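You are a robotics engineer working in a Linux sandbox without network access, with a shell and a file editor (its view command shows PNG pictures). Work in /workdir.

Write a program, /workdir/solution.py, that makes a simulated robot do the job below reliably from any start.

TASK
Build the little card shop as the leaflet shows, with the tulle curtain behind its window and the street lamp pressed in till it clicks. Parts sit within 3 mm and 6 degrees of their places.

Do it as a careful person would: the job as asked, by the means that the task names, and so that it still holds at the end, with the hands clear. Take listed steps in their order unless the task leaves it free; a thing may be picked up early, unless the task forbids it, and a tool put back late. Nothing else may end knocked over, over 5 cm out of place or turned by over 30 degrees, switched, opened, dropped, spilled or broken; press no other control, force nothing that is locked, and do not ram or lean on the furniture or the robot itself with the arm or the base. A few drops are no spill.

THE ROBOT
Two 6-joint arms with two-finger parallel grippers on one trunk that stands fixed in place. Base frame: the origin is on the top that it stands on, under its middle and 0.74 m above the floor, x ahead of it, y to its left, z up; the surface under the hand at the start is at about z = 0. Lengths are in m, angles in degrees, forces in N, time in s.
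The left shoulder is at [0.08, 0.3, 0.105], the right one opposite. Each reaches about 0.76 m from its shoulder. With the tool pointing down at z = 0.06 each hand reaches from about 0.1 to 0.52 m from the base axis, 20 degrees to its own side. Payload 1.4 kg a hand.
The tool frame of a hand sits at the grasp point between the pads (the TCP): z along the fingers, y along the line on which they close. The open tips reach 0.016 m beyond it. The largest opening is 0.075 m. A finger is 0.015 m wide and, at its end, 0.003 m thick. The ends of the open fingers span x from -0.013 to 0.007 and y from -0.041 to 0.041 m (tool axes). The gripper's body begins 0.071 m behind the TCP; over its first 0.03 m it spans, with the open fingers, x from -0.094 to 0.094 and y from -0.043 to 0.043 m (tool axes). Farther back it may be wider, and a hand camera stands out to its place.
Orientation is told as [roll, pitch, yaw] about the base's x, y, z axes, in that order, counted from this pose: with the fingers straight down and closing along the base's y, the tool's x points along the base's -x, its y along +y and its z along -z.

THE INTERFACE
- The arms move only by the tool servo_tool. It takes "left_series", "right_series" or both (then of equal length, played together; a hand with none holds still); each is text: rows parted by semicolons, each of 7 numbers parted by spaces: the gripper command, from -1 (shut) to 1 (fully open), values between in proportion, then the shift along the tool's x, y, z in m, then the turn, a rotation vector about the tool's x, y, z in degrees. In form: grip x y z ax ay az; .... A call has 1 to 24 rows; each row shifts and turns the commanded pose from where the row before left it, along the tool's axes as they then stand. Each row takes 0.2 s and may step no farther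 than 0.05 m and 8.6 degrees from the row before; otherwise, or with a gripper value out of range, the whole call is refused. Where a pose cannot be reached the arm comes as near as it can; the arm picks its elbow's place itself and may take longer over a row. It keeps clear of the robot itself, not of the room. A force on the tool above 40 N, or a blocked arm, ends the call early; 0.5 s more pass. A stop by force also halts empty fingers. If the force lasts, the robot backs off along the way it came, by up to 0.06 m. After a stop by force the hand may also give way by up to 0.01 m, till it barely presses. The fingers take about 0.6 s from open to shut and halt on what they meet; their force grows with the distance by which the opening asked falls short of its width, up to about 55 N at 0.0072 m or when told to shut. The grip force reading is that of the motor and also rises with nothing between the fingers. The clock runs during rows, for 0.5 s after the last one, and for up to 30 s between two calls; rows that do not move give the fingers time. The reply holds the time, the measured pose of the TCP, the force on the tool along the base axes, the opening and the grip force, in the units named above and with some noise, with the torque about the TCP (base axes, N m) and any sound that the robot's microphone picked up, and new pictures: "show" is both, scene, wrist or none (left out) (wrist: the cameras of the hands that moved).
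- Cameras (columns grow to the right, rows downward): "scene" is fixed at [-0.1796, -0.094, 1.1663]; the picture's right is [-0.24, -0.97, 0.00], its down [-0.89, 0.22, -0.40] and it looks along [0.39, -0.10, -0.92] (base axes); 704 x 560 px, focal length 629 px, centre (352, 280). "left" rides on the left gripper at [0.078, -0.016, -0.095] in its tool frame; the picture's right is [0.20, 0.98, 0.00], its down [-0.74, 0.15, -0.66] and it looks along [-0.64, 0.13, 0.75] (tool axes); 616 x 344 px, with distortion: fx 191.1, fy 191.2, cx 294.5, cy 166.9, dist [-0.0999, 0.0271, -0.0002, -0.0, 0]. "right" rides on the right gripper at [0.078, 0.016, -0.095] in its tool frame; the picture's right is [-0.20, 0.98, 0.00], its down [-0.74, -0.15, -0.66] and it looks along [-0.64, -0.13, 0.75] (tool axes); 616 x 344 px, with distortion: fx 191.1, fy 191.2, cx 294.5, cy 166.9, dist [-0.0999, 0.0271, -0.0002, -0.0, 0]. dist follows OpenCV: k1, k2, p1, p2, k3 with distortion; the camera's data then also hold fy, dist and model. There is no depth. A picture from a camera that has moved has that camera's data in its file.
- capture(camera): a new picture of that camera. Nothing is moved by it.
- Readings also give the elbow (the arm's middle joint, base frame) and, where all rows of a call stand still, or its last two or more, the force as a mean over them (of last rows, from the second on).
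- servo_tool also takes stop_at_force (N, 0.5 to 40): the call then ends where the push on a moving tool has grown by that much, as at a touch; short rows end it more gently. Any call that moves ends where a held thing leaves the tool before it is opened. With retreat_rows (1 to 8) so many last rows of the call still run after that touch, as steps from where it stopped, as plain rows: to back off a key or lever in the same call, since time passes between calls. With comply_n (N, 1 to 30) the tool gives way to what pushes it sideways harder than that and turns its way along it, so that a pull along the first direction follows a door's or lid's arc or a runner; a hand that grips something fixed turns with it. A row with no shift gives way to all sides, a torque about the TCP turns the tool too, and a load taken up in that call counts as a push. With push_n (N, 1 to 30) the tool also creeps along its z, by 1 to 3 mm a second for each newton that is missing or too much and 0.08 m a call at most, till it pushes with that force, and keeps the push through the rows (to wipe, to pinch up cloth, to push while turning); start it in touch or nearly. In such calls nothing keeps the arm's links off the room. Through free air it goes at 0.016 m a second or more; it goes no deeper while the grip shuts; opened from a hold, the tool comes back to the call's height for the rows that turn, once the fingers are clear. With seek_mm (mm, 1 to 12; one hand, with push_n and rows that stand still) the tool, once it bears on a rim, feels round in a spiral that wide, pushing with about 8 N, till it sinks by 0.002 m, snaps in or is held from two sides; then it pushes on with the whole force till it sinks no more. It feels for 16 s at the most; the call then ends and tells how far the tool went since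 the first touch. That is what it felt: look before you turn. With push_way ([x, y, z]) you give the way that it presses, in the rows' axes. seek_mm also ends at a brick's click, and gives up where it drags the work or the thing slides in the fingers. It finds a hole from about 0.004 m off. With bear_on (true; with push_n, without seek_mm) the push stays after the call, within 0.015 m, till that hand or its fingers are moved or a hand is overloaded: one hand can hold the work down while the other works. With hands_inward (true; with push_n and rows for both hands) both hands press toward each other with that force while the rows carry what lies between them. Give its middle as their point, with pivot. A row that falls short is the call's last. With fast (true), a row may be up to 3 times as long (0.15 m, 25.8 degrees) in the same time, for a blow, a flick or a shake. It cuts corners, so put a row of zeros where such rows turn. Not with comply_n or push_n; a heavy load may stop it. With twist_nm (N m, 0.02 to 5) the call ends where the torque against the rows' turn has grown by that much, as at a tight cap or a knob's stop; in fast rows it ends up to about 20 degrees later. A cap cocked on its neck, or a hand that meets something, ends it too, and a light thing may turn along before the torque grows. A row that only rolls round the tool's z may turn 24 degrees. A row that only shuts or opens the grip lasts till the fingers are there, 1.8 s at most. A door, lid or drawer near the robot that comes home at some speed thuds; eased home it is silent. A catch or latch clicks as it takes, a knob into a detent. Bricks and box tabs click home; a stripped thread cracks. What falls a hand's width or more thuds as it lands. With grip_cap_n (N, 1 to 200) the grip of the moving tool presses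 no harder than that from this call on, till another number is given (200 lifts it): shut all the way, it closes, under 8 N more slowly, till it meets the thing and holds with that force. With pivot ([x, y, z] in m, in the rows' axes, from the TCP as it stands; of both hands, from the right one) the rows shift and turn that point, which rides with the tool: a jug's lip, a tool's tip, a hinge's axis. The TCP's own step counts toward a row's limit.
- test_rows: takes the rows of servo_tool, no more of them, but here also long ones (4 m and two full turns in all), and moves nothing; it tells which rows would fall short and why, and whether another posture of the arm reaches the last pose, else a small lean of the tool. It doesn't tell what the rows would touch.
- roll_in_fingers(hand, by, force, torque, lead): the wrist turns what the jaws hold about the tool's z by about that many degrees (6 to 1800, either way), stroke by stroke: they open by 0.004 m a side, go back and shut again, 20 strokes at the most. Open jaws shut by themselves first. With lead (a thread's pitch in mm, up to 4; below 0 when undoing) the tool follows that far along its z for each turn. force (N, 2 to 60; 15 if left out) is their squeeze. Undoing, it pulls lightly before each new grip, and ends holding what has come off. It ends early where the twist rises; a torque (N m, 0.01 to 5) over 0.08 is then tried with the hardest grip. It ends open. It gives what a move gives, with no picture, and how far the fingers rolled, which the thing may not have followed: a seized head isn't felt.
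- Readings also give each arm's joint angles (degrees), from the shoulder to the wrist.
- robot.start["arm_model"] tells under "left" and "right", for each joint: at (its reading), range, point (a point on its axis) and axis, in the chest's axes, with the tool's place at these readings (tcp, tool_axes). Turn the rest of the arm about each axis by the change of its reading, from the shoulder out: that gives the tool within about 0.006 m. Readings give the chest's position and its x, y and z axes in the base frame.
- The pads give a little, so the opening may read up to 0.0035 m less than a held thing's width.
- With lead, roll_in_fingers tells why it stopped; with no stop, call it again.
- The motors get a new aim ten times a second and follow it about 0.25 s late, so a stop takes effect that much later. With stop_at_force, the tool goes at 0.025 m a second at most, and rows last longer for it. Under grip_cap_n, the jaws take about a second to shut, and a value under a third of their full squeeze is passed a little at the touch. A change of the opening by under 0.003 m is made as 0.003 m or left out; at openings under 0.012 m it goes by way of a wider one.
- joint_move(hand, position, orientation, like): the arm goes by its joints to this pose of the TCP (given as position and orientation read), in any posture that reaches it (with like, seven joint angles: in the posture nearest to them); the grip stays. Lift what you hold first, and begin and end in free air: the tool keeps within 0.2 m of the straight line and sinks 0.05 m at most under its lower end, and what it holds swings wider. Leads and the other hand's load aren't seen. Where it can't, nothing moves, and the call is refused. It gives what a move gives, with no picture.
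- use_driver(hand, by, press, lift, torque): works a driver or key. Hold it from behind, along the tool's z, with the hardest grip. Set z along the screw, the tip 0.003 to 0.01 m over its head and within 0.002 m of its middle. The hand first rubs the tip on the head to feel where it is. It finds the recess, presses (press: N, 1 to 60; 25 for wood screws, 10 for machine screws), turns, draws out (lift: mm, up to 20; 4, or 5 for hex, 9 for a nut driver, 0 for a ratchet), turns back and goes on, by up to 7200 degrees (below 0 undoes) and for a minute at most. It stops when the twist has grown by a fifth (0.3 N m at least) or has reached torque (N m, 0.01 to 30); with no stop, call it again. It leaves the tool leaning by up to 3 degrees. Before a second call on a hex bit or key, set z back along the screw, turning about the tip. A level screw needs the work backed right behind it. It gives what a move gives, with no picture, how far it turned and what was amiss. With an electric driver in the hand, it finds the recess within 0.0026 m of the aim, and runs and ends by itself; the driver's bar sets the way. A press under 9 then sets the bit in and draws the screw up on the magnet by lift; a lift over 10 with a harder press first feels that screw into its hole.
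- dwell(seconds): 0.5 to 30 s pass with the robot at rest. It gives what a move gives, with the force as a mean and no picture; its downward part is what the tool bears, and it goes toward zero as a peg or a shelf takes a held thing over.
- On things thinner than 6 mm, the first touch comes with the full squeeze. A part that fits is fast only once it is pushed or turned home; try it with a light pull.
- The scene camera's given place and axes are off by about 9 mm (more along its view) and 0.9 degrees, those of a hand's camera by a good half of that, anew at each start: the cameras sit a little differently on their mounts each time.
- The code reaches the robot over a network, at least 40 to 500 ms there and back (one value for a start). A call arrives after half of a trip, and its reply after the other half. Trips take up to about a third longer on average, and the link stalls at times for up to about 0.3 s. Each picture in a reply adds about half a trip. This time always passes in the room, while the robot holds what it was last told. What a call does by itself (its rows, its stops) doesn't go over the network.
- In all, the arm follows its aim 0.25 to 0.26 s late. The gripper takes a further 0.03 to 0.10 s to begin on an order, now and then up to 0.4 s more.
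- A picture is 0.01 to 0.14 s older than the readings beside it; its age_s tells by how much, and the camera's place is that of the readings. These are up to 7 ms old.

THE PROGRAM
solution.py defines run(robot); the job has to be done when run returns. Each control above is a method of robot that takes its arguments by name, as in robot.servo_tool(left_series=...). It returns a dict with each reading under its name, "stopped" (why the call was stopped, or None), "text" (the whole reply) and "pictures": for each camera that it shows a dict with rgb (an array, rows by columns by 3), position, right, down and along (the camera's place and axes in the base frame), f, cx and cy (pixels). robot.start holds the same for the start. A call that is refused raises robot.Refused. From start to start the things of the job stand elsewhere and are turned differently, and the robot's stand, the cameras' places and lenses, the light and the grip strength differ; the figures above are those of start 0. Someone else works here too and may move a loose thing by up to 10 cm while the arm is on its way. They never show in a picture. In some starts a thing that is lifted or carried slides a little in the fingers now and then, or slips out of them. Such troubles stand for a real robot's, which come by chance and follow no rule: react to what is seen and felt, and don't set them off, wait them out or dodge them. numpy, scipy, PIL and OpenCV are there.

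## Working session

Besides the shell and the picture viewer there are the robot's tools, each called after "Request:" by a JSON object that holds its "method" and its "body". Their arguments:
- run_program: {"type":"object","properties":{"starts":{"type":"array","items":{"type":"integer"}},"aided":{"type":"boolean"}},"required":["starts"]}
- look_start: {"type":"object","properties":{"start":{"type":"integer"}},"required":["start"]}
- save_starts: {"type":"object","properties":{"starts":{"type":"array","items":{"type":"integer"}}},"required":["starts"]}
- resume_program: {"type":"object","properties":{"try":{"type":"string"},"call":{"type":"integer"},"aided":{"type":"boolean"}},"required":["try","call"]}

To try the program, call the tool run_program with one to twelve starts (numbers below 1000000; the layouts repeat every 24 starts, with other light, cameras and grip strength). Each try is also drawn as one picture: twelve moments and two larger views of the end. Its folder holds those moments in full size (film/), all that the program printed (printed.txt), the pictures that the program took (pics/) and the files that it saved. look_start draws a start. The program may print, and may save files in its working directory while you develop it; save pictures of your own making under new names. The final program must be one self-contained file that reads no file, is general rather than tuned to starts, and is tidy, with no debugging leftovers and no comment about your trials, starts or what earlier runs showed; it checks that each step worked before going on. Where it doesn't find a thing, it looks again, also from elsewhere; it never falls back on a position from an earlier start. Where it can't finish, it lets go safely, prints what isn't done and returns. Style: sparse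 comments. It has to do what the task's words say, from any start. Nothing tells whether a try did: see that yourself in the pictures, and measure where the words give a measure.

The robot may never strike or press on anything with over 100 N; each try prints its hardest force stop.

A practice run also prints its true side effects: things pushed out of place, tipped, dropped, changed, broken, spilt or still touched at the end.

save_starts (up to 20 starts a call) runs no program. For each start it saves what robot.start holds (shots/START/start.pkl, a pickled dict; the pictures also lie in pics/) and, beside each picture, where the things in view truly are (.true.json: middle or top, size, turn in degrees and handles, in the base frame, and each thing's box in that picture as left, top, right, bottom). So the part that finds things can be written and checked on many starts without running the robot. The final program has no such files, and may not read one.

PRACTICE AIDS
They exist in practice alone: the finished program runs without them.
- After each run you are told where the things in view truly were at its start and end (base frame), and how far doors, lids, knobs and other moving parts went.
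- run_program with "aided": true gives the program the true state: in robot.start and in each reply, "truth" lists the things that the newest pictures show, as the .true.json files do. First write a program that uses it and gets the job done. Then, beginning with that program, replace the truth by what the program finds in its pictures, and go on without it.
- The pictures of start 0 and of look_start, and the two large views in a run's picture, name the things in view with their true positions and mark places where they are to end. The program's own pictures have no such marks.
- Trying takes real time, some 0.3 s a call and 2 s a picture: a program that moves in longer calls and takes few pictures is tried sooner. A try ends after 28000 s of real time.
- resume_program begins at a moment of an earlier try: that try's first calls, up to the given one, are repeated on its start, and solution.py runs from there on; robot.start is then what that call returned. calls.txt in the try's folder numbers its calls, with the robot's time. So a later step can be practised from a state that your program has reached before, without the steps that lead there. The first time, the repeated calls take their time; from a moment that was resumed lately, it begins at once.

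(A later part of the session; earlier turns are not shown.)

```bash
cd /workdir && cat src/j_build.py
```

```text
# ---------------------------------------------------------------- picking up and setting in

# Offsets along and across the fingers at which a mouth is felt for; the third finds its rim.
FEEL = [(0, 0), (0, 0), (0, 4.5), (0, 0), (1.6, 0), (-1.6, 0), (0, 1.4), (0, -1.4), (3.2, 0), (-3.2, 0),
        (1.6, 1.4), (-1.6, -1.4), (-1.6, 1.4), (1.6, -1.4), (4.8, 0), (-4.8, 0)]


class Handler(Bench):
    """Moves one part at a time; site is where the part in the hand is to go."""

    def __init__(self, robot):
        super().__init__(robot)
        self.site = self.origin = self.grasp = self.grip = self.imprint = None
        self.twist, self.missing, self.unchecked = 1, [], []
        self.shaken = self.unseen = False

    def take(self, part, grasp):
        """Notes how a part lies in the fingers that have just closed on it."""
        arm = self.arm
        off = vector(inv(arm.pose) @ part.pose @ grasp)
        self.load, self.grasp, self.grip = part, grasp, arm.gap
        self.origin = Site(part.base, (0, 0, 0), 0, part.local)
        part.seated, part.dropped, part.sway = False, False, 0
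        part.base, part.local = arm, frame(off * [1, 0, 1, 0, 1, 0]) @ inv(grasp)
        self.regard(arm.look())

    def regard(self, view):
        """Fits the part in the hand to a picture, and notes how it shows there."""
        part, lean, screens = self.load, 1 if self.load.round else .15, self.screens(view, self.load)
        ranges, spread = (span(3, .5), span(1, .5), 0, 0, 0, 0), (2, .6, .15, lean + .3, lean, .3)
        if part.shape is ROOF:
            ranges, spread = (span(9, 1), span(1, 1), span(4, 1), 0, 0, 0), (4, .6, 1.5, .45, .2, .4)
        shown, support = fit(part.shape, part.local, [(view, view.hand, screens)], ranges, spread, about=self.grasp)
        self.imprint, self.unseen = Imprint(view, part.shape, shown, screens), support < .35
        self.shown = shown  # dev
        if not (part.slot or self.unseen):
            part.local = shown

    def check_load(self, view):
        self.load.local = self.imprint.follow(view, self.obstacles()) @ self.load.local
        if self.unseen:
            self.regard(view)
        elif self.load.round:
            self.check_swivel(view)

    def check_swivel(self, view):
        """A round part can swivel between the pads."""
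        part, screens = self.load, self.screens(view, self.load)
        sights, ranges = [(view, view.hand, screens)], (span(3, 1.5), 0, 0, span(3, 3), span(21, 3), 0)
        as_noted = align(part.shape, part.local, sights, part.local, [.05] * 6, [1.5])[1]
        shown, support = fit(part.shape, part.local, sights, ranges, (1.5, .3, .5, 3, 8, .3), about=inv(part.local))
        if support > max(as_noted + .18 + tilt_of(inv(part.local) @ shown) / 200, .35):
            print('   SWIVEL', vector(shown @ inv(part.local)), '%.2f %.2f' % (as_noted, support))  # dev
            part.local, self.imprint = shown, Imprint(view, part.shape, shown, screens)

    def spot(self, part, views, reach):
        """Renews the pose of a part that is about to be picked up."""
        if part.base in (self.plinth, self.rack):
            self.track(part.base, views)
        elif not self.locate(part.base or part, views, 1.5 if part.base else reach, 0 if part.base else reach):
            raise Astray(part.base or part)

    def approach(self, part, grasp):
        """Joint angles down to where the fingertips are just over a part, and from there on to the grasp."""
        hand = part.pose @ grasp
        way = self.way_down(hand, hand[:3, 3])
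        over = self.space().height(self.arm.model.pose(way)) > apply(part.pose, part.shape.corners)[:, 2].max() + 7
        return way[over], way[over.sum() - 1:]

    def reach_for(self, part, grasp):
        arm, way = self.arm, self.approach(part, grasp)[1]
        goal = arm.model.pose(way[-1])
        for within in (0, 2, 2.5, 3, 3.5, 4):
            if np.linalg.norm((arm.pose - goal)[:3, 3]) > within:
                arm.go(way, stop_at_force=15)
                arm.ease()
                way = arm.model.joints(straight(arm.pose, goal))
        if np.linalg.norm((arm.pose - goal)[:3, 3]) > 7:
            raise Trouble('the hand did not get to it')

    def straddle(self, part, grasp):
        """Lowers the open fingers astride a card that leans, so that they will close on it upright."""
        top = shift(*grasp[:3, 3])
        point = inv(grasp) @ top
        self.hover(part, point, part.pose @ top, 22, True)
        self.track(part.base, [self.arm.look()])
        self.alight(part, point, part.pose @ top @ shift(y=part.bias), 0)
        self.arm.ease()

    def close_on(self, part, grasp, reach):
        arm, breadth = self.arm, width(part, grasp)
        arm.opening = breadth + part.play
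        self.travel(self.approach(part, grasp)[0][0])
        views = [arm.look()]
        try:
            self.spot(part, views, 9)
        except Astray:
            views = self.circle_round(part.middle, 2, 150, 260)
            self.spot(part, views, 9)
            self.travel(self.approach(part, grasp)[0][0])
        arm.go(self.approach(part, grasp)[0])
        views.append(arm.look())
        in_sight = len(views[-1].outline(part.shape, part.pose, self.screens(views[-1], part))[0]) > 30
        if part.base is None and in_sight and self.match(part, part.pose, views[-1:], 4.5, 4.5)[1] < .44:
            raise Astray(part)
        self.spot(part, views, 4.5)
        reach(part, grasp)
        arm.fingers(0)
        if arm.gap < .8 or abs(arm.gap + 1 - breadth) > 1.5 + breadth / 6:
            arm.fingers(max(breadth, arm.gap) + 11)
            self.unchecked += [part] * bool(part.base)
            raise Trouble('the fingers did not close on it')
        self.take(part, grasp)

    def lift(self, depth):
        """Draws the part in the hand out of its seat and up."""
        start = self.load.pose
        self.arm.go([self.carry_to(T) for T in straight(start, shift(z=depth + 4) @ start, 4)])
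        self.rise()
        self.check_load(self.arm.look())

    def carry_to(self, pose):
        """Joint angles that bring the part in the hand to a pose."""
        return self.joints(pose @ inv(self.load.local), pose[:3, 3])

    def sight(self):
        """Renews the poses of the part in the hand and of what it goes into."""
        view = self.arm.look()
        self.check_load(view)
        if self.load.shape is not ROOF:
            self.track(self.site.host, [view])

    def line_up(self):
        """Brings the part in the hand to just over its mouth."""
        def way():
            over = shift(z=self.site.depth + 10) @ self.site.pose
            return self.way_down(over @ inv(self.load.local), over[:3, 3])
        self.travel(way()[0])
        self.sight()
        self.arm.go(way())
        self.sight()

    def landing(self, part, point, target):
        """Where the shoulder alone would bring a frame fixed to the tool down to the level of a target.

        Gives the other joints' errors there, the same in mm, the shoulder's turn, and its turn per mm.
        """
        model, q = self.arm.model, self.arm.q.copy()
        J = model.jacobian(q, point)
        for _ in range(3):
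            miss = vector(inv(target) @ model.pose(q) @ point)
            q[1] -= miss[2] / J[2, 1]
        J = model.jacobian(q, point)
        used = [0, 1, 3] if part.round else [0, 1, 3, 5]
        rows = [0, 1, 2, 5][:len(used)]
        error = np.zeros(6)
        error[used] = np.linalg.solve(J[rows][:, used], miss[rows])
        error[1] = 0
        lever = np.hypot(J[0], J[1]) + np.abs(np.radians(J[5])) * part.shape.high[0]
        return error, np.abs(error) * lever, q[1] - self.arm.q[1], -1 / J[2, 1]

    def hover(self, part, point, target, height, free):
        """Goes to where a turn of the shoulder alone brings the point down by a height, to the target."""
        self.arm.ease()
        q = self.joints(target @ inv(point), target[:3, 3])
        self.arm.go(q - [0, height * self.landing(part, point, target)[3], 0, 0, 0, 0], free=free)
        self.arm.ease()

    def alight(self, part, point, target, beyond):
        """Takes fine aim from where the hand hovers, and lets it down."""
        for within in np.linspace(.3, .6, 8):
            error, size, *_ = self.landing(part, point, target)
            if size.max() < within:
                break
            self.arm.nudge(-error * (size >= within))
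        *_, drop, per_mm = self.landing(part, point, target)
        self.arm.dip(drop + beyond * per_mm)

    def offset(self):
        """Where the part in the hand is against its seat."""
        return (self.load.pose - self.site.pose)[:3, 3]

    def lower(self, height, **options):
        """Moves the part in the hand straight to a height above its seat."""
        x, y, now = self.offset()
        heights = np.linspace(now, height, int(abs(now - height) / 5) + 3)[1:]
        self.arm.go([self.carry_to(shift(x, y, h) @ self.site.pose) for h in heights], free=False, **options)

    def try_mouth(self, x, y, afresh):
        """Lets the part down at an offset from its mouth; gives how far it went in."""
        part, site = self.load, self.site
        mouth = shift(x, y, site.depth)
        if site.host is self.rack:
            # Its slots are long: only offsets across them count, and one corner can lead the way.
            mouth = shift(0, y + x / 2, site.depth) @ turn('y', 1.5)
        self.hover(part, part.local, site.pose @ mouth, 4, afresh)
        if afresh or part.round:
            self.sight()
        if part.round and tilt_of(part.pose) > 3:
            if tilt_of(self.grasp @ part.local) > 8:
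                raise Trouble('it has turned in the fingers')
            self.hover(part, part.local, site.pose @ mouth, 4, afresh)
        self.alight(part, part.local, site.pose @ mouth, 4)
        self.lower(site.depth - 10)
        return site.depth - self.offset()[2]

    def enter(self):
        """Lowers the part into its mouth, feeling round for it where it is not met at once."""
        part, site = self.load, self.site
        enough = {ROOF: 4.3, LAMP: 3.9}.get(part.shape, 5.2 if site.depth < 10 else 6.3)
        across = np.degrees(np.arctan2(-part.local[1, 0], part.local[1, 1]))
        for n, (x, y, _) in enumerate(apply(turn('z', across), np.c_[FEEL, np.zeros(len(FEEL))])):
            sunk = self.try_mouth(x, y, n % 3 == 0)
            if sunk > enough:
                return
            self.lower(site.depth + (14 if n < 2 else 4) + max(-sunk, 0))
            if n == 2 and sunk < -.5:
                part.local = part.local @ shift(z=sunk - 1.5)
                view = self.arm.look()
                self.imprint = Imprint(view, part.shape, part.local, self.screens(view, part))
        self.missing.append(site.host.base or site.host)
        raise Trouble('it would not go in')

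    def wedge(self):
        """Twists a card in its loose slot till both its ends bear, so that it stays upright."""
        T, roll = self.load.pose, self.arm.q[5]
        self.twist = math.copysign(5, roll if abs(roll) > 105 else -self.twist)
        goal = T @ turn('z', self.twist - yaw_of(inv(self.site.pose) @ T))
        self.arm.go([self.carry_to(U) for U in straight(T, goal, 2)], free=False)
        if abs(yaw_of(inv(self.site.pose) @ self.load.pose)) > 4.3:
            raise Trouble('it is not in its slot with both ends')

    def loosen(self, part):
        self.arm.ease()
        self.arm.ease()
        if part.slot:
            self.arm.slacken()
        self.arm.fingers(self.grip + 11)

    def click_in(self, lamp):
        """Presses the lamp home with the fingertips on its foot, as it would tip if pressed from higher up."""
        arm = self.arm
        point = inv(arm.pose) @ lamp.pose @ shift(z=-12)
        self.hover(lamp, point, lamp.pose, 4, True)
        self.alight(lamp, point, lamp.pose, 0)
        with contextlib.suppress(Trouble):
            arm.fingers(13)
            touch = shift(z=lamp.pose[2, 3] + 31 - arm.pose[2, 3]) @ arm.pose
            arm.go(arm.model.joints(straight(arm.pose, touch, 3)), free=False)
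            for force in range(8, 39, 5):
                if not arm.clicked and np.linalg.norm((arm.pose @ point - lamp.pose)[:2, 3]) < 10:
                    arm.press(shift(z=15), force)
        self.loosen(lamp)
        if not arm.clicked:
            raise Trouble('it did not click')

    def settle(self):
        """Presses the part in the hand to the bottom of its seat and lets go of it."""
        part, site = self.load, self.site
        if site.depth:
            self.arm.press(part.local, 6)
        if part.shape in CARDS and site.host is not self.rack:
            self.wedge()
        self.loosen(part)
        self.load, part.base, part.local = None, site.host, site.local
        if part.shape is LAMP and site.depth:
            self.click_in(part)
        part.seated, part.dropped = site.host is part.home.host, bool(fallen(site.local))
        part.settings += part.seated
        self.unchecked += [part] * bool(site.depth)
        self.shaken |= part.seated
        self.rise()
        self.arm.set_aim()

    def set_in(self):
        self.line_up()
        if self.site.depth:
            self.enter()
        if not 0 < self.site.depth < 10:
            self.lower(-3, stop_at_force=18)
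        self.settle()
```

```bash
cd /workdir && cat src/i_bench.py
```

```text
# ---------------------------------------------------------------- the work place

def spread_out(q, count):
    """Of many joint angles, a few that differ as much as can be."""
    chosen = [0]
    for _ in range(count - 1):
        apart = np.linalg.norm((q[:, None] - q[chosen]) * [1.5, 1, 1, 1, 1, .5], axis=2)
        chosen.append(apart.min(1).argmax())
    return list(q[chosen])


class Bench:
    """Keeps track of where things are, and moves the hand about between them."""

    def __init__(self, robot):
        self.arm, self.random = Arm(robot), np.random.default_rng(1)
        self.plinth, self.rack = Thing('plinth', PLINTH), Thing('rack', RACK)
        self.parts, self.load, self.margin = kit(self.plinth, self.rack), None, 45
        for part in self.parts:
            if part.slot:
                part.base, part.local = self.rack, part.slot.local

    def family(self, thing):
        """A thing and all that it carries, each with its pose in the thing's frame."""
        members = {thing: EYE}
        for part in self.parts:
            if part.base is thing:
                members.update({member: part.local @ T for member, T in self.family(part).items()})
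        return members

    def obstacles(self, *others):
        roots = [t for t in [self.plinth, self.rack] + self.parts if t.base is None and t.local is not None]
        return [(thing.shape, root.pose @ T) for root in roots for thing, T in self.family(root).items()
                if thing not in others]

    def space(self):
        load = self.load and (self.load.shape, self.load.local)
        return Space(self.arm.model, self.obstacles(), max(self.arm.gap, self.arm.opening), load)

    def ceiling(self):
        tops = [apply(T, shape.corners)[:, 2].max() for shape, T in self.obstacles()]
        return max([POST_TOP] + tops) + self.margin + 6 * bool(self.load)

    def rise(self):
        path = self.space().column(self.arm.q, self.ceiling())
        if len(path) > 1:
            self.arm.go(path[1:])
        if not self.arm.in_step:
            self.arm.set_aim()

    def travel(self, q):
        self.rise()
        self.arm.go(self.space().route(self.arm.q, q, self.ceiling()))

    def joints(self, hand, pivot):
        q, _ = within_reach(self.arm.model, hand, pivot, 12)
        if np.isnan(q).any():
            raise NoWay('out of reach')
        return q

    def way_down(self, hand, pivot):
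        """Joint angles from over the ceiling down to a pose of the hand."""
        return self.space().column(self.joints(hand, pivot), self.ceiling())[::-1]

    def viewpoints(self, target, near, far, slant=0, count=20000):
        """Joint angles, over the ceiling, from which the camera has a point well in view."""
        model, space, draw = self.arm.model, self.space(), lambda a, b: self.random.uniform(a, b, count)
        lean, wide = (20 + slant / 2, 1.2) if self.load else (40 + slant, .7 + slant / 60)
        cameras = turn('z', draw(-180, 180)) @ turn('x', draw(-lean, lean)) @ turn('y', draw(-lean, lean)) @ DOWN @ MOUNT
        sight = unit(np.c_[draw(-wide, wide), draw(-.5, -.2), np.ones(count)])
        sight *= draw(near, far)[:, None]
        rays = (cameras[:, :3, :3] @ sight[..., None])[..., 0]
        cameras[:, :3, 3] = target - rays
        hands = cameras @ inv(model.mount)
        k = (unit(rays)[:, 2] < slant / 100 - .6) & (from_base(hands) > 150) & (from_base(hands @ inv(WRIST_TO_TCP)) > 115)
        if self.load:
            mount = inv(self.load.local) @ model.mount
            k &= ~self.load.shape.hides(mount[:3, 3], apply(mount, sight), 25)
        seen = k.copy()
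        for shape, T in self.obstacles():
            spot = apply(inv(T), [target])
            if shape.distance(spot)[0] > 1:
                seen[seen] = ~shape.hides(spot[0], apply(inv(T), cameras[seen, :3, 3]), 0)
        q = model.joints(hands[seen if seen.sum() > k.sum() / 10 else k])
        q = q[(model.room(q) > 3) & (q[:, 0] < 50) & (q[:, 2] > 30)][:2000]
        q = q[space.height(model.pose(q)) > self.ceiling() + 8][:400]
        return q[space.clearance(q) > 25] if len(q) else q

    def tour(self, stops):
        """Takes a picture at each of the joint angles, the nearest first."""
        views = []
        while stops:
            with contextlib.suppress(NoWay):
                self.travel(stops.pop(np.abs(stops - self.arm.q).max(1).argmin()))
            views.append(self.arm.look())
        return views

    def watch(self, targets, near, far):
        """Takes a picture of each of the points, from a place that is not far to go to."""
        views = []
        for target in targets:
            q = self.viewpoints(target, near, far)
            if len(q):
                views += self.tour([q[np.abs(q - self.arm.q).max(1).argsort()[len(q) // 20]]])
        return views

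    def circle_round(self, target, count, near=170, far=300):
        """Takes pictures of a point from different sides."""
        for extra, slant in ((0, 0), (100, 0), (200, 30)):
            q = self.viewpoints(target, near, far + extra, slant)
            if len(q) > 20:
                break
        return self.tour(spread_out(q[np.abs(q - self.arm.q).max(1).argsort()] if len(q) else self.arm.q[None], count))

    def sweep(self):
        """Pictures of the whole work place."""
        rounds = [(r, a) for r, way in ((440, 1), (190, -1)) for a in [25, -8, -40, -72, -105][::way]]
        return self.watch([apply(shift(*BASE) @ turn('z', a), [(r, 0, 0)])[0] for r, a in rounds], 280, 340)

    def screens(self, view, *others):
        held = [(self.load.shape, view.hand @ self.load.local)] if self.load and self.load not in others else []
        return [view.fingers, (ARM_FOOT, EYE), (UPPER_ARM, view.shoulder)] + held + self.obstacles(*others)

    def sights(self, views, *others):
        return [(view, EYE, self.screens(view, *others)) for view in views]

    def floors(self, views):
        """Those of the pictures in which the plinth's floor can be read."""
        for view in views:
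            view.board = read_floor(view, [view.fingers])
        return [view for view in views if view.board]

    def calibrate(self, floors):
        """Looks at the plinth from all round and fits the arm to that; gives the pictures."""
        for _ in range(4):
            self.plinth.put(level(floors[-1].camera @ floors[-1].board[0], 0))
            views = self.circle_round(apply(self.plinth.pose, [(0, 25, FLOOR)])[0], 9)
            fresh = self.floors(views)
            for used in (floors + fresh, fresh) if len(fresh) > 5 else ():
                model, errors = calibrate(self.arm.model, used)
                if errors.max() < 4:
                    self.arm.model, self.margin = model, 14
                    used[-1].place(model)
                    self.plinth.put(level(used[-1].camera @ used[-1].board[0], 0))
                    return views
            floors = fresh or floors
        raise Trouble('the arm could not be calibrated')

    def survey(self):
        self.arm.opening, views, floors = 10, [], []
        for _ in range(3):
            if not floors:
                views = self.sweep()
                floors = self.floors(views)
        if not floors:
            raise Trouble('the plinth is nowhere to be seen')
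        views += self.calibrate(floors)
        for view in views:
            view.place(self.arm.model)
        loose = [self.rack] + [part for part in self.parts if not part.slot]
        for thing in sorted(loose, key=lambda thing: -thing.shape.high[0]):
            self.search(thing, views)
        for thing in loose + [self.plinth]:
            if thing.local is None or not self.confirm(thing):
                self.find(thing)
        self.arm.set_aim()

    def assembly(self, thing):
        """The shape and the coloured points of a thing with all that it carries."""
        family = self.family(thing)
        return (joined([(member.shape, T) for member, T in family.items()]),
                [(apply(T, [point])[0], colour) for member, T in family.items()
                 for point, colour in PAINT.get(member.shape, [])])

    def match(self, thing, T, views, reach, swing):
        """Fits a thing's outline near T; gives the pose and the support."""
        shape, sights = self.assembly(thing)[0], self.sights(views, *self.family(thing))
        sights.sort(key=lambda s: -len(s[0].outline(shape, T, s[2])[0]) / np.sum((s[0].camera - T)[:3, 3] ** 2))
        middle = apply(T, [thing.shape.middle])[0]
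        radius = np.abs(apply(T, shape.corners) - middle)[:, :2].max()
        swing = 0 if thing.round and not fallen(T) else swing
        ranges = span(reach, 1.5), span(reach, 1.5), 0, 0, 0, span(swing, min(100 / radius, 7.5))
        if thing.dropped:
            return fit(shape, T, sights[:6], ranges, (9, 9, .3, .3, .3, swing + .1), 1., inv(T) @ shift(*middle))
        play = 1 if thing.base is None else 4
        return fit(shape, level(T, T[2, 3]), sights[:6], ranges, (9, 9, .3 * play, .1 * play, .1 * play, swing + .1), 1.)

    def room_on_table(self, z, limit, *others):
        """For each cell of the table, how far the nearest thing is at a height."""
        taken = self.obstacles(*others) + [(ROOM, EYE), (ARM_FOOT, EYE)]
        return np.min([shape.distance(apply(inv(T), TABLE + [0, 0, z]), limit) for shape, T in taken], 0)

    def search(self, thing, views, near=None):
        """Looks for a thing by its colours and outline; tells whether it seems to be there.

        A dropped thing may lie in any way, on the table or on something flat.
        """
        (shape, paint), family, found = self.assembly(thing), self.family(thing), [(0, None, 0)]
        small = shape.high[0] < 25
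        for floor in (0, RACK_FLOOR, FLOOR) if thing.dropped else (0,):
            allowed = self.room_on_table(floor + 6, 10, *family) > 3
            if floor:
                allowed &= self.room_on_table(floor - 2, 10, *family) < 0
            if near is not None:
                allowed &= np.linalg.norm(TABLE[..., :2] - near[:2], axis=2) < 200
            for A in attitudes(thing.shape)[:None if thing.dropped else 1] if paint and allowed.any() else ():
                A, circuit = shift(z=floor) @ A, 360 if fallen(A) else 1 if thing.round else 360 / thing.turns
                peaks = colour_peaks([(apply(A, [point])[0], colour) for point, colour in paint], views,
                                     np.arange(0, circuit, 15 if small else 4), allowed, 3)
                if near is not None and thing is self.rack:
                    peaks.append((peaks[0][0], thing.pose))
                found += [(colour, *self.match(thing, T @ A, views, 7.5, 45 if small else 6))
                          for colour, T in peaks if colour > .2]
        for colour, T, _ in sorted(found[1:], key=lambda f: f[0] * f[2])[-2:]:
            middle = shift(*apply(T, [shape.middle])[0])
            found += [(colour, *self.match(thing, middle @ turn('z', yaw) @ inv(middle) @ T, views, 9, 30))
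                      for yaw in range(0, 360, 45) if fallen(T)]
        if thing.dropped:
            found[1:] = [f for f in found[1:] if separation(shape, f[1][None], self.obstacles(*family))[0] > -5]
        colour, T, support = max(found, key=lambda f: f[0] * f[2])
        self.found = colour, support  # dev
        if colour * support > .15:
            thing.put(T)
        return colour * support > .15

    def locate(self, thing, views, reach, swing):
        """Renews a thing's pose from pictures; tells whether it is there."""
        T, support = self.match(thing, thing.pose, views, reach, swing)
        self.support = support  # dev
        there = support > (.3 if thing is self.rack else .39)
        if there:
            thing.put(T, thing.base)
        return there

    def confirm(self, thing):
        """Looks closely at where a thing seems to be; tells whether it is there."""
        views = self.circle_round(thing.middle + [0, 0, 12], 4 if thing is self.rack or thing.dropped else 2, 150, 260)
        if thing.shape in (ROOF, RACK):
            thing.put(max((self.match(thing, thing.pose @ turn('z', a), views, 3, 2) for a in (0, 180)),
                          key=lambda f: f[1])[0])
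        if thing.dropped:
            return self.make_out(thing, views)
        return self.locate(thing, views, 6, 4) and (thing is not self.plinth or self.track_plinth(views[-1]))

    def make_out(self, part, views):
        """Settles how a dropped part lies, flat or askew, and which end is its top; tells whether it is there."""
        fits = [self.match(part, part.pose, views, 6, 9)]
        fits.append(fit_askew(part.shape, fits[0][0], self.sights(views, *self.family(part))))
        T, support = max(fits, key=lambda f: f[1])
        self.support = support  # dev
        if part.shape in TOP_MARKS:
            (marks, colour), flipped = TOP_MARKS[part.shape], T @ shift(z=part.shape.high[2]) @ ON_HEAD
            T = max(T, self.match(part, flipped, views, 4.5, 0)[0],
                    key=lambda T: likeness(views, apply(T, marks), colour).sum())
        part.put(T)
        return support > .39

    def find(self, thing):
        """Looks for a thing round where it last was, and then everywhere."""
        for n, near in enumerate(([] if thing.local is None else [thing.pose[:3, 3]] * 2) + [None] * 2):
            thing.dropped |= n > 0 and thing.shape in FALLEN
            views = self.sweep() if near is None else self.circle_round(near + [0, 0, 20], 4, 260, 360)
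            if thing is self.plinth and any(self.track_plinth(view) for view in views[::-1]):
                return
            if self.search(thing, views, near) and self.confirm(thing):
                return
        raise Trouble(f'the {thing.name} is nowhere to be seen')

    def read_plinth(self, view):
        """The plinth's pose from its floor, or None where that does not show."""
        view.board = read_floor(view, self.screens(view, self.plinth), self.plinth.pose)
        if view.board:
            T, cov = view.camera @ view.board[0], view.board[1]
            off = vector(inv(T) @ level(T, 0))[2:5]
            return T @ frame(cov[:, 2:5] @ np.linalg.solve(cov[2:5, 2:5] + np.diag([.5, .15, .15]) ** 2, off))

    def track_plinth(self, view):
        """Renews the plinth's pose from its floor, its outline or its walls; tells whether it was seen."""
        known, T, support = self.plinth.pose, self.read_plinth(view), 1
        if T is None or np.linalg.norm((T - known)[:3, 3]) > 5:
            fits = [align(PLINTH, U, self.sights([view], self.plinth), level(U, 0), (1, 1, .2, .05, .05, .4))
                    for U in (known, T) if U is not None]
            T, support = max(fits, key=lambda f: f[1])
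            view.dbg = support  # dev
        if support > .47:
            self.plinth.put(T)
        return support > .47 or self.match(self.plinth, known, [view], 1.5, 0)[1] > .39

    def track(self, host, views):
        """Renews the pose of what a part stands in or goes into."""
        known = self.plinth.pose
        seen = self.track_plinth(views[-1]) if host is self.plinth else host is None or self.locate(host, views, 1.5, 0)
        if not seen or np.abs(self.plinth.pose - known).max() > 20:
            raise Astray(host.base or host)

    def stance(self, part, views):
        """The pose in which a part that has been set in shows in pictures, and the support for it."""
        racked, sights = part.base is self.rack, self.sights(views, part)
        lean = 12 * (racked or part.shape in CARDS)
        ranges = span(15 if racked else 1.5, 1.5), span(1.5, 1.5), 0, span(lean, 1), 0, 0
        T, support = fit(part.shape, part.pose, sights, ranges, (1 + 8 * racked, 1, .5, lean / 2 + .7, .7, 1), 1., shift(z=4))
        fits = [(T, support)]
        for side in (-1, 1) if lean and not racked else ():
            poses = part.pose @ jams(part.shape, side)
            T = poses[score_poses(part.shape, part.pose, poses, sights, 1.).argmax()]
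            T, support = align(part.shape, T, sights, T, (1, .5, .3, 1, .3, .5))
            fits.append((T, support - .05))
        return max(fits, key=lambda f: f[1])

    def examine(self, part):
        """Looks at a part that has been set in; gives its pose as seen, or None if it does not show there."""
        top, views = apply(part.pose, [(0, 0, part.shape.high[2] + 2)])[0], []
        host = self.rack if part.base is self.rack else self.plinth
        if np.linalg.norm((self.arm.pose[:3, 3] - top)[:2]) < 60:
            views.append(self.arm.look())
        if part.shape in CARDS or host is self.rack or not views:
            views += self.circle_round(top, 2, 150, 240)
        T, support = self.stance(part, views)
        if support < .43 or tilt_of(T) > 2.5:
            views += self.circle_round(top, 4, 150, 240)
            self.track(host, views)
            T, support = self.stance(part, views)
        self.seen = support, vector(inv(part.pose) @ T), len(views)  # dev
        colours = [likeness(views, apply(T, [point]), colour)[0] for point, colour in PAINT.get(part.shape, [])]
        return T if support + .2 * np.mean(colours or [.5]) > .38 else None
```

```bash
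cd /workdir && cat src/g_arm.py src/h_plan.py
```

```text
# ---------------------------------------------------------------- motion

LAG = np.array([.2, .45, .42, .27, .4, .33])
FOLDED = np.array([0, 10, 70, 80, 90, 0.])
MOST_SAG = np.array([.6, 2, 3, 1.5, .6, .6])
STIFFNESS = np.array([80, 80, 80, 40, 10, 10.])
SIDESTEPS = np.vstack([(0, 0)] + [circle(r, 0, sides=10)[:, :2] for r in (7, 15, 25, 36)])


class Trouble(Exception):
    """A step did not go as it should."""


class NoWay(Trouble):
    """A motion could not be planned."""


class Astray(Trouble):
    def __init__(self, thing):
        super().__init__(f'the {thing.name} is not where it was')
        self.thing = thing


def servo_rows(path, opening):
    poses = MOTORS.pose(path)
    return ['%.4f %.6f %.6f %.6f %.4f %.4f %.4f' % (min(opening / 37.5 - 1, 1), *v[:3] / 1000, *v[3:])
            for v in vector(inv(poses[:-1]) @ poses[1:])]


class Arm:
    """The right arm; q is what its motors read and aim what they were last told.

    clicked tells whether the lamp has been heard to snap in, and not to pop out since.
    """

    def __init__(self, robot):
        self.robot, self.model, self.clicked = robot, Kinematics(USUAL), False
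        self.note(robot.start)
        self.aim, self.opening = self.q, self.gap
        self.sag, self.in_step = np.array([0, .45, -.5, .2, 0, 0]), False

    def note(self, reply):
        roll, pitch, yaw = reply['right_orientation']
        self.q = MOTORS.joints(shift(*np.asarray(reply['right_position']) * 1000) @ turn('z', yaw)
                               @ turn('y', pitch) @ turn('x', roll) @ DOWN)
        self.gap, self.reply = max(reply['right_finger_gap'] * 1000, 0), reply
        for sound in re.findall(r'\b(snap|click|pop)', reply.get('text', '')):
            self.clicked = sound != 'pop'

    @property
    def pose(self):
        return self.model.pose(self.q)

    def send(self, path, **options):
        """Plays joint angles as rows, with more rows between those far apart; tells whether all were reached."""
        aims, reached = [self.aim], True
        for q in np.reshape(path, (-1, 6)):
            step = vector(inv(MOTORS.pose(aims[-1])) @ MOTORS.pose(q))
            size = max(np.linalg.norm(step[:3]) / 32, np.linalg.norm(step[3:]) / 7,
                       np.abs(q - aims[-1]).max() / 8)
            aims.extend(np.linspace(aims[-1], q, int(size) + 2)[1:])
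        rows = servo_rows(aims, self.opening)
        for i in range(0, len(rows), 24):
            self.note(self.robot.servo_tool(right_series=';'.join(rows[i:i + 24]), **options))
            if self.reply['stopped']:
                self.aim, self.in_step = self.q, False
                row = re.search(r'row (\d+).*left the tool', self.reply['stopped'])
                if row and self.opening:
                    # Open fingers that only leant on a thing have lost nothing.
                    return self.send(aims[i + int(row[1]):], **options)
                raise Trouble(self.reply['stopped'])
            reached &= 'out of reach' not in self.reply['text']
        self.aim, self.in_step = (aims[-1], self.in_step) if reached else (self.q - self.sag, False)
        return reached

    def go(self, path, free=True, **options):
        """Follows a path, allowing for each joint's sag and friction; in free air it learns the sag."""
        path = np.reshape(path, (-1, 6))
        steps = np.diff(np.vstack([self.q, path]), axis=0)
        if self.send(path - self.sag + LAG * np.clip(steps / .12, -1, 1), **options) and free:
            self.learn(self.q - path[-1], .6 * (np.abs(steps[-1]) > .4))
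        if free and np.linalg.norm(self.pose[:3, 3] - self.model.pose(path[-1])[:3, 3]) > 18:
            self.in_step = False
            raise Trouble('the hand did not get where it was sent')

    def falls_short(self, route, way):
        """Asks the robot whether its own body bars a way that begins at the end of a route."""
        route = route[np.linspace(0, len(route) - 1, 10).astype(int)]
        rows = servo_rows(np.vstack([self.aim, route, way[-14:] - self.sag]), self.opening)
        text = self.robot.test_rows(right_series=';'.join(rows))['text']
        return any(int(row) > len(route) for row in re.findall(r'\d+', text.split('(')[0]))

    def learn(self, error, gain):
        """Adds to the sag, but not what a nearly straight elbow makes of a tiny error in reach."""
        straight = np.clip((60 - self.q[2]) / 20, 0, 1)
        error = error - straight * error[2] * np.array([0, -.5, 1, -.5, 0, 0])
        self.sag = np.clip(self.sag + gain * error, -MOST_SAG, MOST_SAG)

    def nudge(self, step):
        """Moves some joints by a little, each with a run-up, while friction holds the others."""
        q, moved = self.q + step, step != 0
        rest = np.where(moved, q - self.sag, self.aim)
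        self.send(rest + moved * (LAG * np.c_[[-1, -1, 1, 1, 0]] - np.c_[[.5, .5, 0, 0, 0]]))
        self.learn(self.q - q, .4 * moved)

    def ease(self):
        """Takes the strain off the joints."""
        self.send(self.q - self.sag)

    def dip(self, angle):
        """Turns the shoulder alone, which lowers or raises the hand along a known arc."""
        aim = np.tile(self.aim, (3, 1))
        aim[:, 1] = self.q[1] - self.sag[1] + np.sign(angle) * LAG[1] + angle * np.array([.4, .8, 1])
        self.send(aim)

    def press(self, point, force):
        """Bears straight down with a force at a frame fixed to the tool."""
        down = -(self.pose @ point)[2, :3]
        turns = np.degrees(np.degrees(force * down @ self.model.jacobian(self.q, point)[:3] / 1000) / STIFFNESS)
        self.send(np.linspace(self.aim, self.q - self.sag + turns + LAG * np.clip(turns, -1, 1), 4)[1:])

    def set_aim(self):
        """Ties the servo's aim, which creeps over many rows, to a known pose; for free air only."""
        aim = self.q - self.sag
        T = MOTORS.pose(aim)
        angles = Rotation.from_matrix((T @ DOWN)[:3, :3]).as_euler('xyz', degrees=True)
        with contextlib.suppress(self.robot.Refused):
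            self.note(self.robot.joint_move(hand='right', position=(T[:3, 3] / 1000).tolist(),
                                            orientation=angles.tolist(), like=self.reply['right_joint angles']))
            self.aim, self.in_step = aim, True

    def fingers(self, opening):
        self.opening = opening
        self.send(self.aim, grip_cap_n=200)

    def slacken(self):
        """Holds on with hardly any force."""
        self.send([self.aim] * 4, grip_cap_n=1)

    def look(self):
        return View(self.robot.capture(camera='right')['pictures']['right'], self.gap, self.model)


def within_reach(model, hands, pivots, most):
    """Leans poses outward about the pivots by as little as the joints allow.

    Gives the joint angles (NaN where no lean will do) and the lean.
    """
    angles = np.arange(0, most + .1, .4)
    wrist = (hands @ inv(WRIST_TO_TCP))[..., :3, 3] - BASE
    hinge = shift(*np.moveaxis(pivots, -1, 0)) @ turn('z', np.degrees(np.arctan2(wrist[..., 1], wrist[..., 0])))
    q = model.joints(hinge[..., None, :, :] @ turn('y', -angles) @ (inv(hinge) @ hands)[..., None, :, :])
    ok = model.room(q) > 1
    first = ok.argmax(-1)
    q = np.take_along_axis(q, first[..., None, None], -2)[..., 0, :]
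    return np.where(ok.any(-1)[..., None], q, np.nan), angles[first]


def straight(a, b, step=8.):
    """Poses from a (left out) to b."""
    v = vector(inv(a) @ b)
    n = int(max(np.linalg.norm(v[:3]) / step, np.linalg.norm(v[3:]) / step * 2)) + 1
    return a @ frame(np.linspace(0, 1, n + 1)[1:, None] * v)


class Space:
    """Knows what stands in the way of the hand and its load."""

    def __init__(self, model, obstacles, gap, load=None):
        self.model, self.obstacles = model, obstacles + [(ROOM, np.eye(4))]
        self.bodies = [(hand_shape(round(gap)), np.eye(4)), (CAMERA, np.eye(4))] + ([load] if load else [])
        self.corners = np.vstack([apply(T, shape.corners) for shape, T in self.bodies])

    def height(self, hands):
        return apply(hands, self.corners)[..., 2].min(-1)

    def from_foot(self, q):
        """How far the hand is from the arm's foot, and its camera from the upper arm."""
        shoulder, *_, hands = MOTORS.links(q)
        x, y, _ = apply(inv(shoulder) @ hands, [(75, 20, -126)])[:, 0].T
        return np.min([np.hypot(x - 22, y) - 29] + [separation(shape, hands @ T, [(ARM_FOOT, EYE)])
                                                    for shape, T in self.bodies if shape is not CAMERA], 0)

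    def clearance(self, q):
        q = np.reshape(q, (-1, 6))
        shoulder, elbow, forearm, hands = self.model.links(q)
        out = [separation(shape, hands @ T, self.obstacles) for shape, T in self.bodies] + [self.from_foot(q)]
        bones = np.concatenate([apply(shoulder, grid([0], [0], range(100, 265, 40))),
                                apply(elbow, grid(range(0, 245, 40), [0], [50])),
                                forearm[:, None, :3, 3]], 1)
        out += [shape.distance(apply(inv(T), bones), 65).min(1) - 35 for shape, T in self.obstacles]
        return np.min(out, 0)

    def clearance_between(self, a, b):
        """The least clearance on each of the ways from joint angles a to b."""
        return self.clearance(np.linspace(a, b, 5)[1:]).reshape(4, -1).min(0)

    def column(self, q, ceiling):
        """Joint angles that lift the hand from q till all of it is over the ceiling.

        It steps aside where the joints or the arm's foot do not let it go straight up.
        """
        path, T = [q], self.model.pose(q)
        foot = self.corners[apply(T, self.corners)[:, 2].argmin()]
        while self.height(T) < ceiling:
            ways = shift(*SIDESTEPS.T, min(15, ceiling + 1 - self.height(T))) @ T
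            q, lean = within_reach(self.model, ways, apply(ways, [foot])[:, 0], 10)
            k = np.flatnonzero(np.isfinite(q).all(1))
            if not len(k) or len(path) > 20:
                raise NoWay('no way up for the hand')
            if k[0] or lean[0] > 3 or self.from_foot(q[:1])[0] < 30:
                cost = ((SIDESTEPS[k] ** 2).sum(1) / 200 + lean[k] / 3 - self.from_foot(q[k]) / 4
                        + 20 * np.exp(-self.clearance_between(path[-1], q[k]) / 2.5))
                k = k[cost.argsort()]
            path.append(q[k[0]])
            T = self.model.pose(path[-1])

    def route(self, a, b, ceiling):
        """Joint angles from a to b, with the forearm raised so as to pass over everything."""
        need = min(self.clearance([a, b]).min(), 25) - 1
        floor = min(self.height(self.model.pose([a, b])).min(), ceiling) - 1
        direct = np.linspace(a, b, int(np.abs(b - a).max() / 6) + 2)
        bow = (np.sin(np.linspace(0, np.pi, len(direct)))[:, None] ** .6).round(6)
        paths = [direct - bow * [0, shoulder, elbow - shoulder * .7, 0, 0, 0]
                 for elbow, shoulder in sorted(grid(range(0, 41, 4), range(0, 31, 10)).tolist(), key=sum)]
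        high = [np.r_[q[0], FOLDED[1:5], q[5]] for q in (a, b)]
        paths.append(np.vstack([np.linspace(*leg, 12) for leg in zip([a] + high, high + [b])]))
        for q in paths:
            if (self.model.room(q[1:]).min() > min(self.model.room(a), 0)
                    and self.height(self.model.pose(q)).min() > floor and self.clearance(q).min() > need):
                return q[1:]
        raise NoWay('no free way for the arm')


# ---------------------------------------------------------------- choosing a grasp

def by_tips(pose):
    """Tells whether only the fingertips can get at a part: it has fallen, or stands right at the arm's foot."""
    return bool(fallen(pose) or from_base(pose) < 82)


def grasps(part, tips):
    """Poses of the TCP in a part's frame, the side and tilt of each, and how poor a hold each is."""
    step = 15 if part.round else 90 if part.shape in (COUNTER, CHIMNEY) else 180
    holds = grid([0], FALLEN[part.shape][1], [0]) if tips else np.c_[part.holds, [0] * len(part.holds)]
    if tips and part.shape.high[2] < 40:
        holds = np.vstack([holds, grid([0], [part.shape.high[2] / 2], [-90, 90])])
    side, tilt, k = grid(range(0, 360, step), span(175 if tips else 55, 5), range(len(holds))).T
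    ways = np.c_[side, tilt, holds[k.astype(int)]]
    side, tilt, x, z, endwise = ways[(ways[:, 4] == 0) | (np.abs(tilt) <= step / 2)].T
    cost = np.hypot((x - x[0]) / 25, (z - z[0]) / 8).clip(max=5) + (2 * (endwise != 0) if tips else (tilt / 25) ** 2)
    if part.shape is LAMP and not tips:
        cost += (z < LANTERN) * (tilt / 10) ** 2
    hands = turn('z', side) @ turn('x', endwise) @ turn('y', tilt) @ DOWN
    return shift(x, 0, z) @ hands @ shift(z=-11 * tips), side, tilt, cost


def width(part, grasp):
    """The part's breadth between the fingers."""
    corners = part.shape.corners
    gripped = corners[corners[:, 2] > min(grasp[2, 3] - 14, corners[:, 2].max() - 1)]
    return 2 * np.abs(apply(inv(grasp), gripped)[:, 1]).max()


def site_cost(model, obstacles, part, site, poses, rise, play):
    """How awkward each grasp is for a part at a site, with the fingers open by play."""
    sites, hands = shift(z=[0, rise]) @ site, site @ poses
    q, lean = within_reach(model, sites[:, None] @ poses, sites[:, None, :3, 3], 4)
    cost = 2 * np.exp(-model.room(q).min(0).clip(0) / 3) + 2 * lean[0] + lean[1] + (hands[:, 2, 1] / .25) ** 2
    cost += 3 * (1 - model.room(q + np.sign(q) * [0, 0, 0, 0, 0, 4]).min(0)).clip(0)
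    cost[np.isnan(q).any((0, 2)) | (hands[:, 2, 2] > -.5) | (np.abs(hands[:, 2, 1]) > .4)] = np.inf
    gaps = np.round([width(part, G) + play for G in poses])
    for gap in np.unique(gaps):
        k, space = (gaps == gap) & np.isfinite(cost), Space(model, obstacles, gap)
        if k.any():
            clear = np.minimum(space.clearance(q[0, k]), space.height(hands[k]))
            cost[k] += np.where(clear > 1, 6 * np.exp(-clear.clip(0) / 2.5), np.inf)
            cost[k] += (30 - space.from_foot(q[0, k])) / 4
    return cost


def rank_grasps(model, obstacles, part, start, depth, site):
    """(cost, grasp, site) for the ways to carry a part from start, where it sits that deep, to a site; best first."""
    poses, side, tilt, cost = grasps(part, by_tips(start))
    for grasp in part.failures:
        cost += 4 * (np.linalg.norm(vector(inv(grasp) @ poses), axis=1) < 12)
    take = cost + site_cost(model, obstacles, part, start, poses, depth + 6, part.play)
    if np.isinf(take).all():
        return []
    if part.shape is LAMP and site.depth:
        # It goes in held by its foot, with the fingertips just over the floor.
        leave = site_cost(model, obstacles, part, shift(z=6) @ site.pose, poses, 6, 11)
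        leave[poses[:, 2, 3] == LANTERN] = np.inf
    else:
        leave = site_cost(model, obstacles, part, site.pose, poses, site.depth + 4, 11)
    i, j = np.flatnonzero(np.isfinite(take)), np.flatnonzero(np.isfinite(leave))
    i, j = (index[k] for index, k in zip((i, j), np.nonzero(tilt[i, None] == tilt[j])))
    spin = side[j] - side[i]
    same = (spin * part.turns % 360 == 0) & (np.abs(turn('z', spin) @ poses[i] - poses[j]).max((1, 2)) < .1)
    i, j, spin = i[same], j[same], spin[same]
    best = np.argsort(take[i] + leave[j])
    best = best[np.sort(np.unique(i[best], return_index=True)[1])][:200]
    return [(take[i[k]] + leave[j[k]], poses[i[k]], site.turned(spin[k])) for k in best]
```

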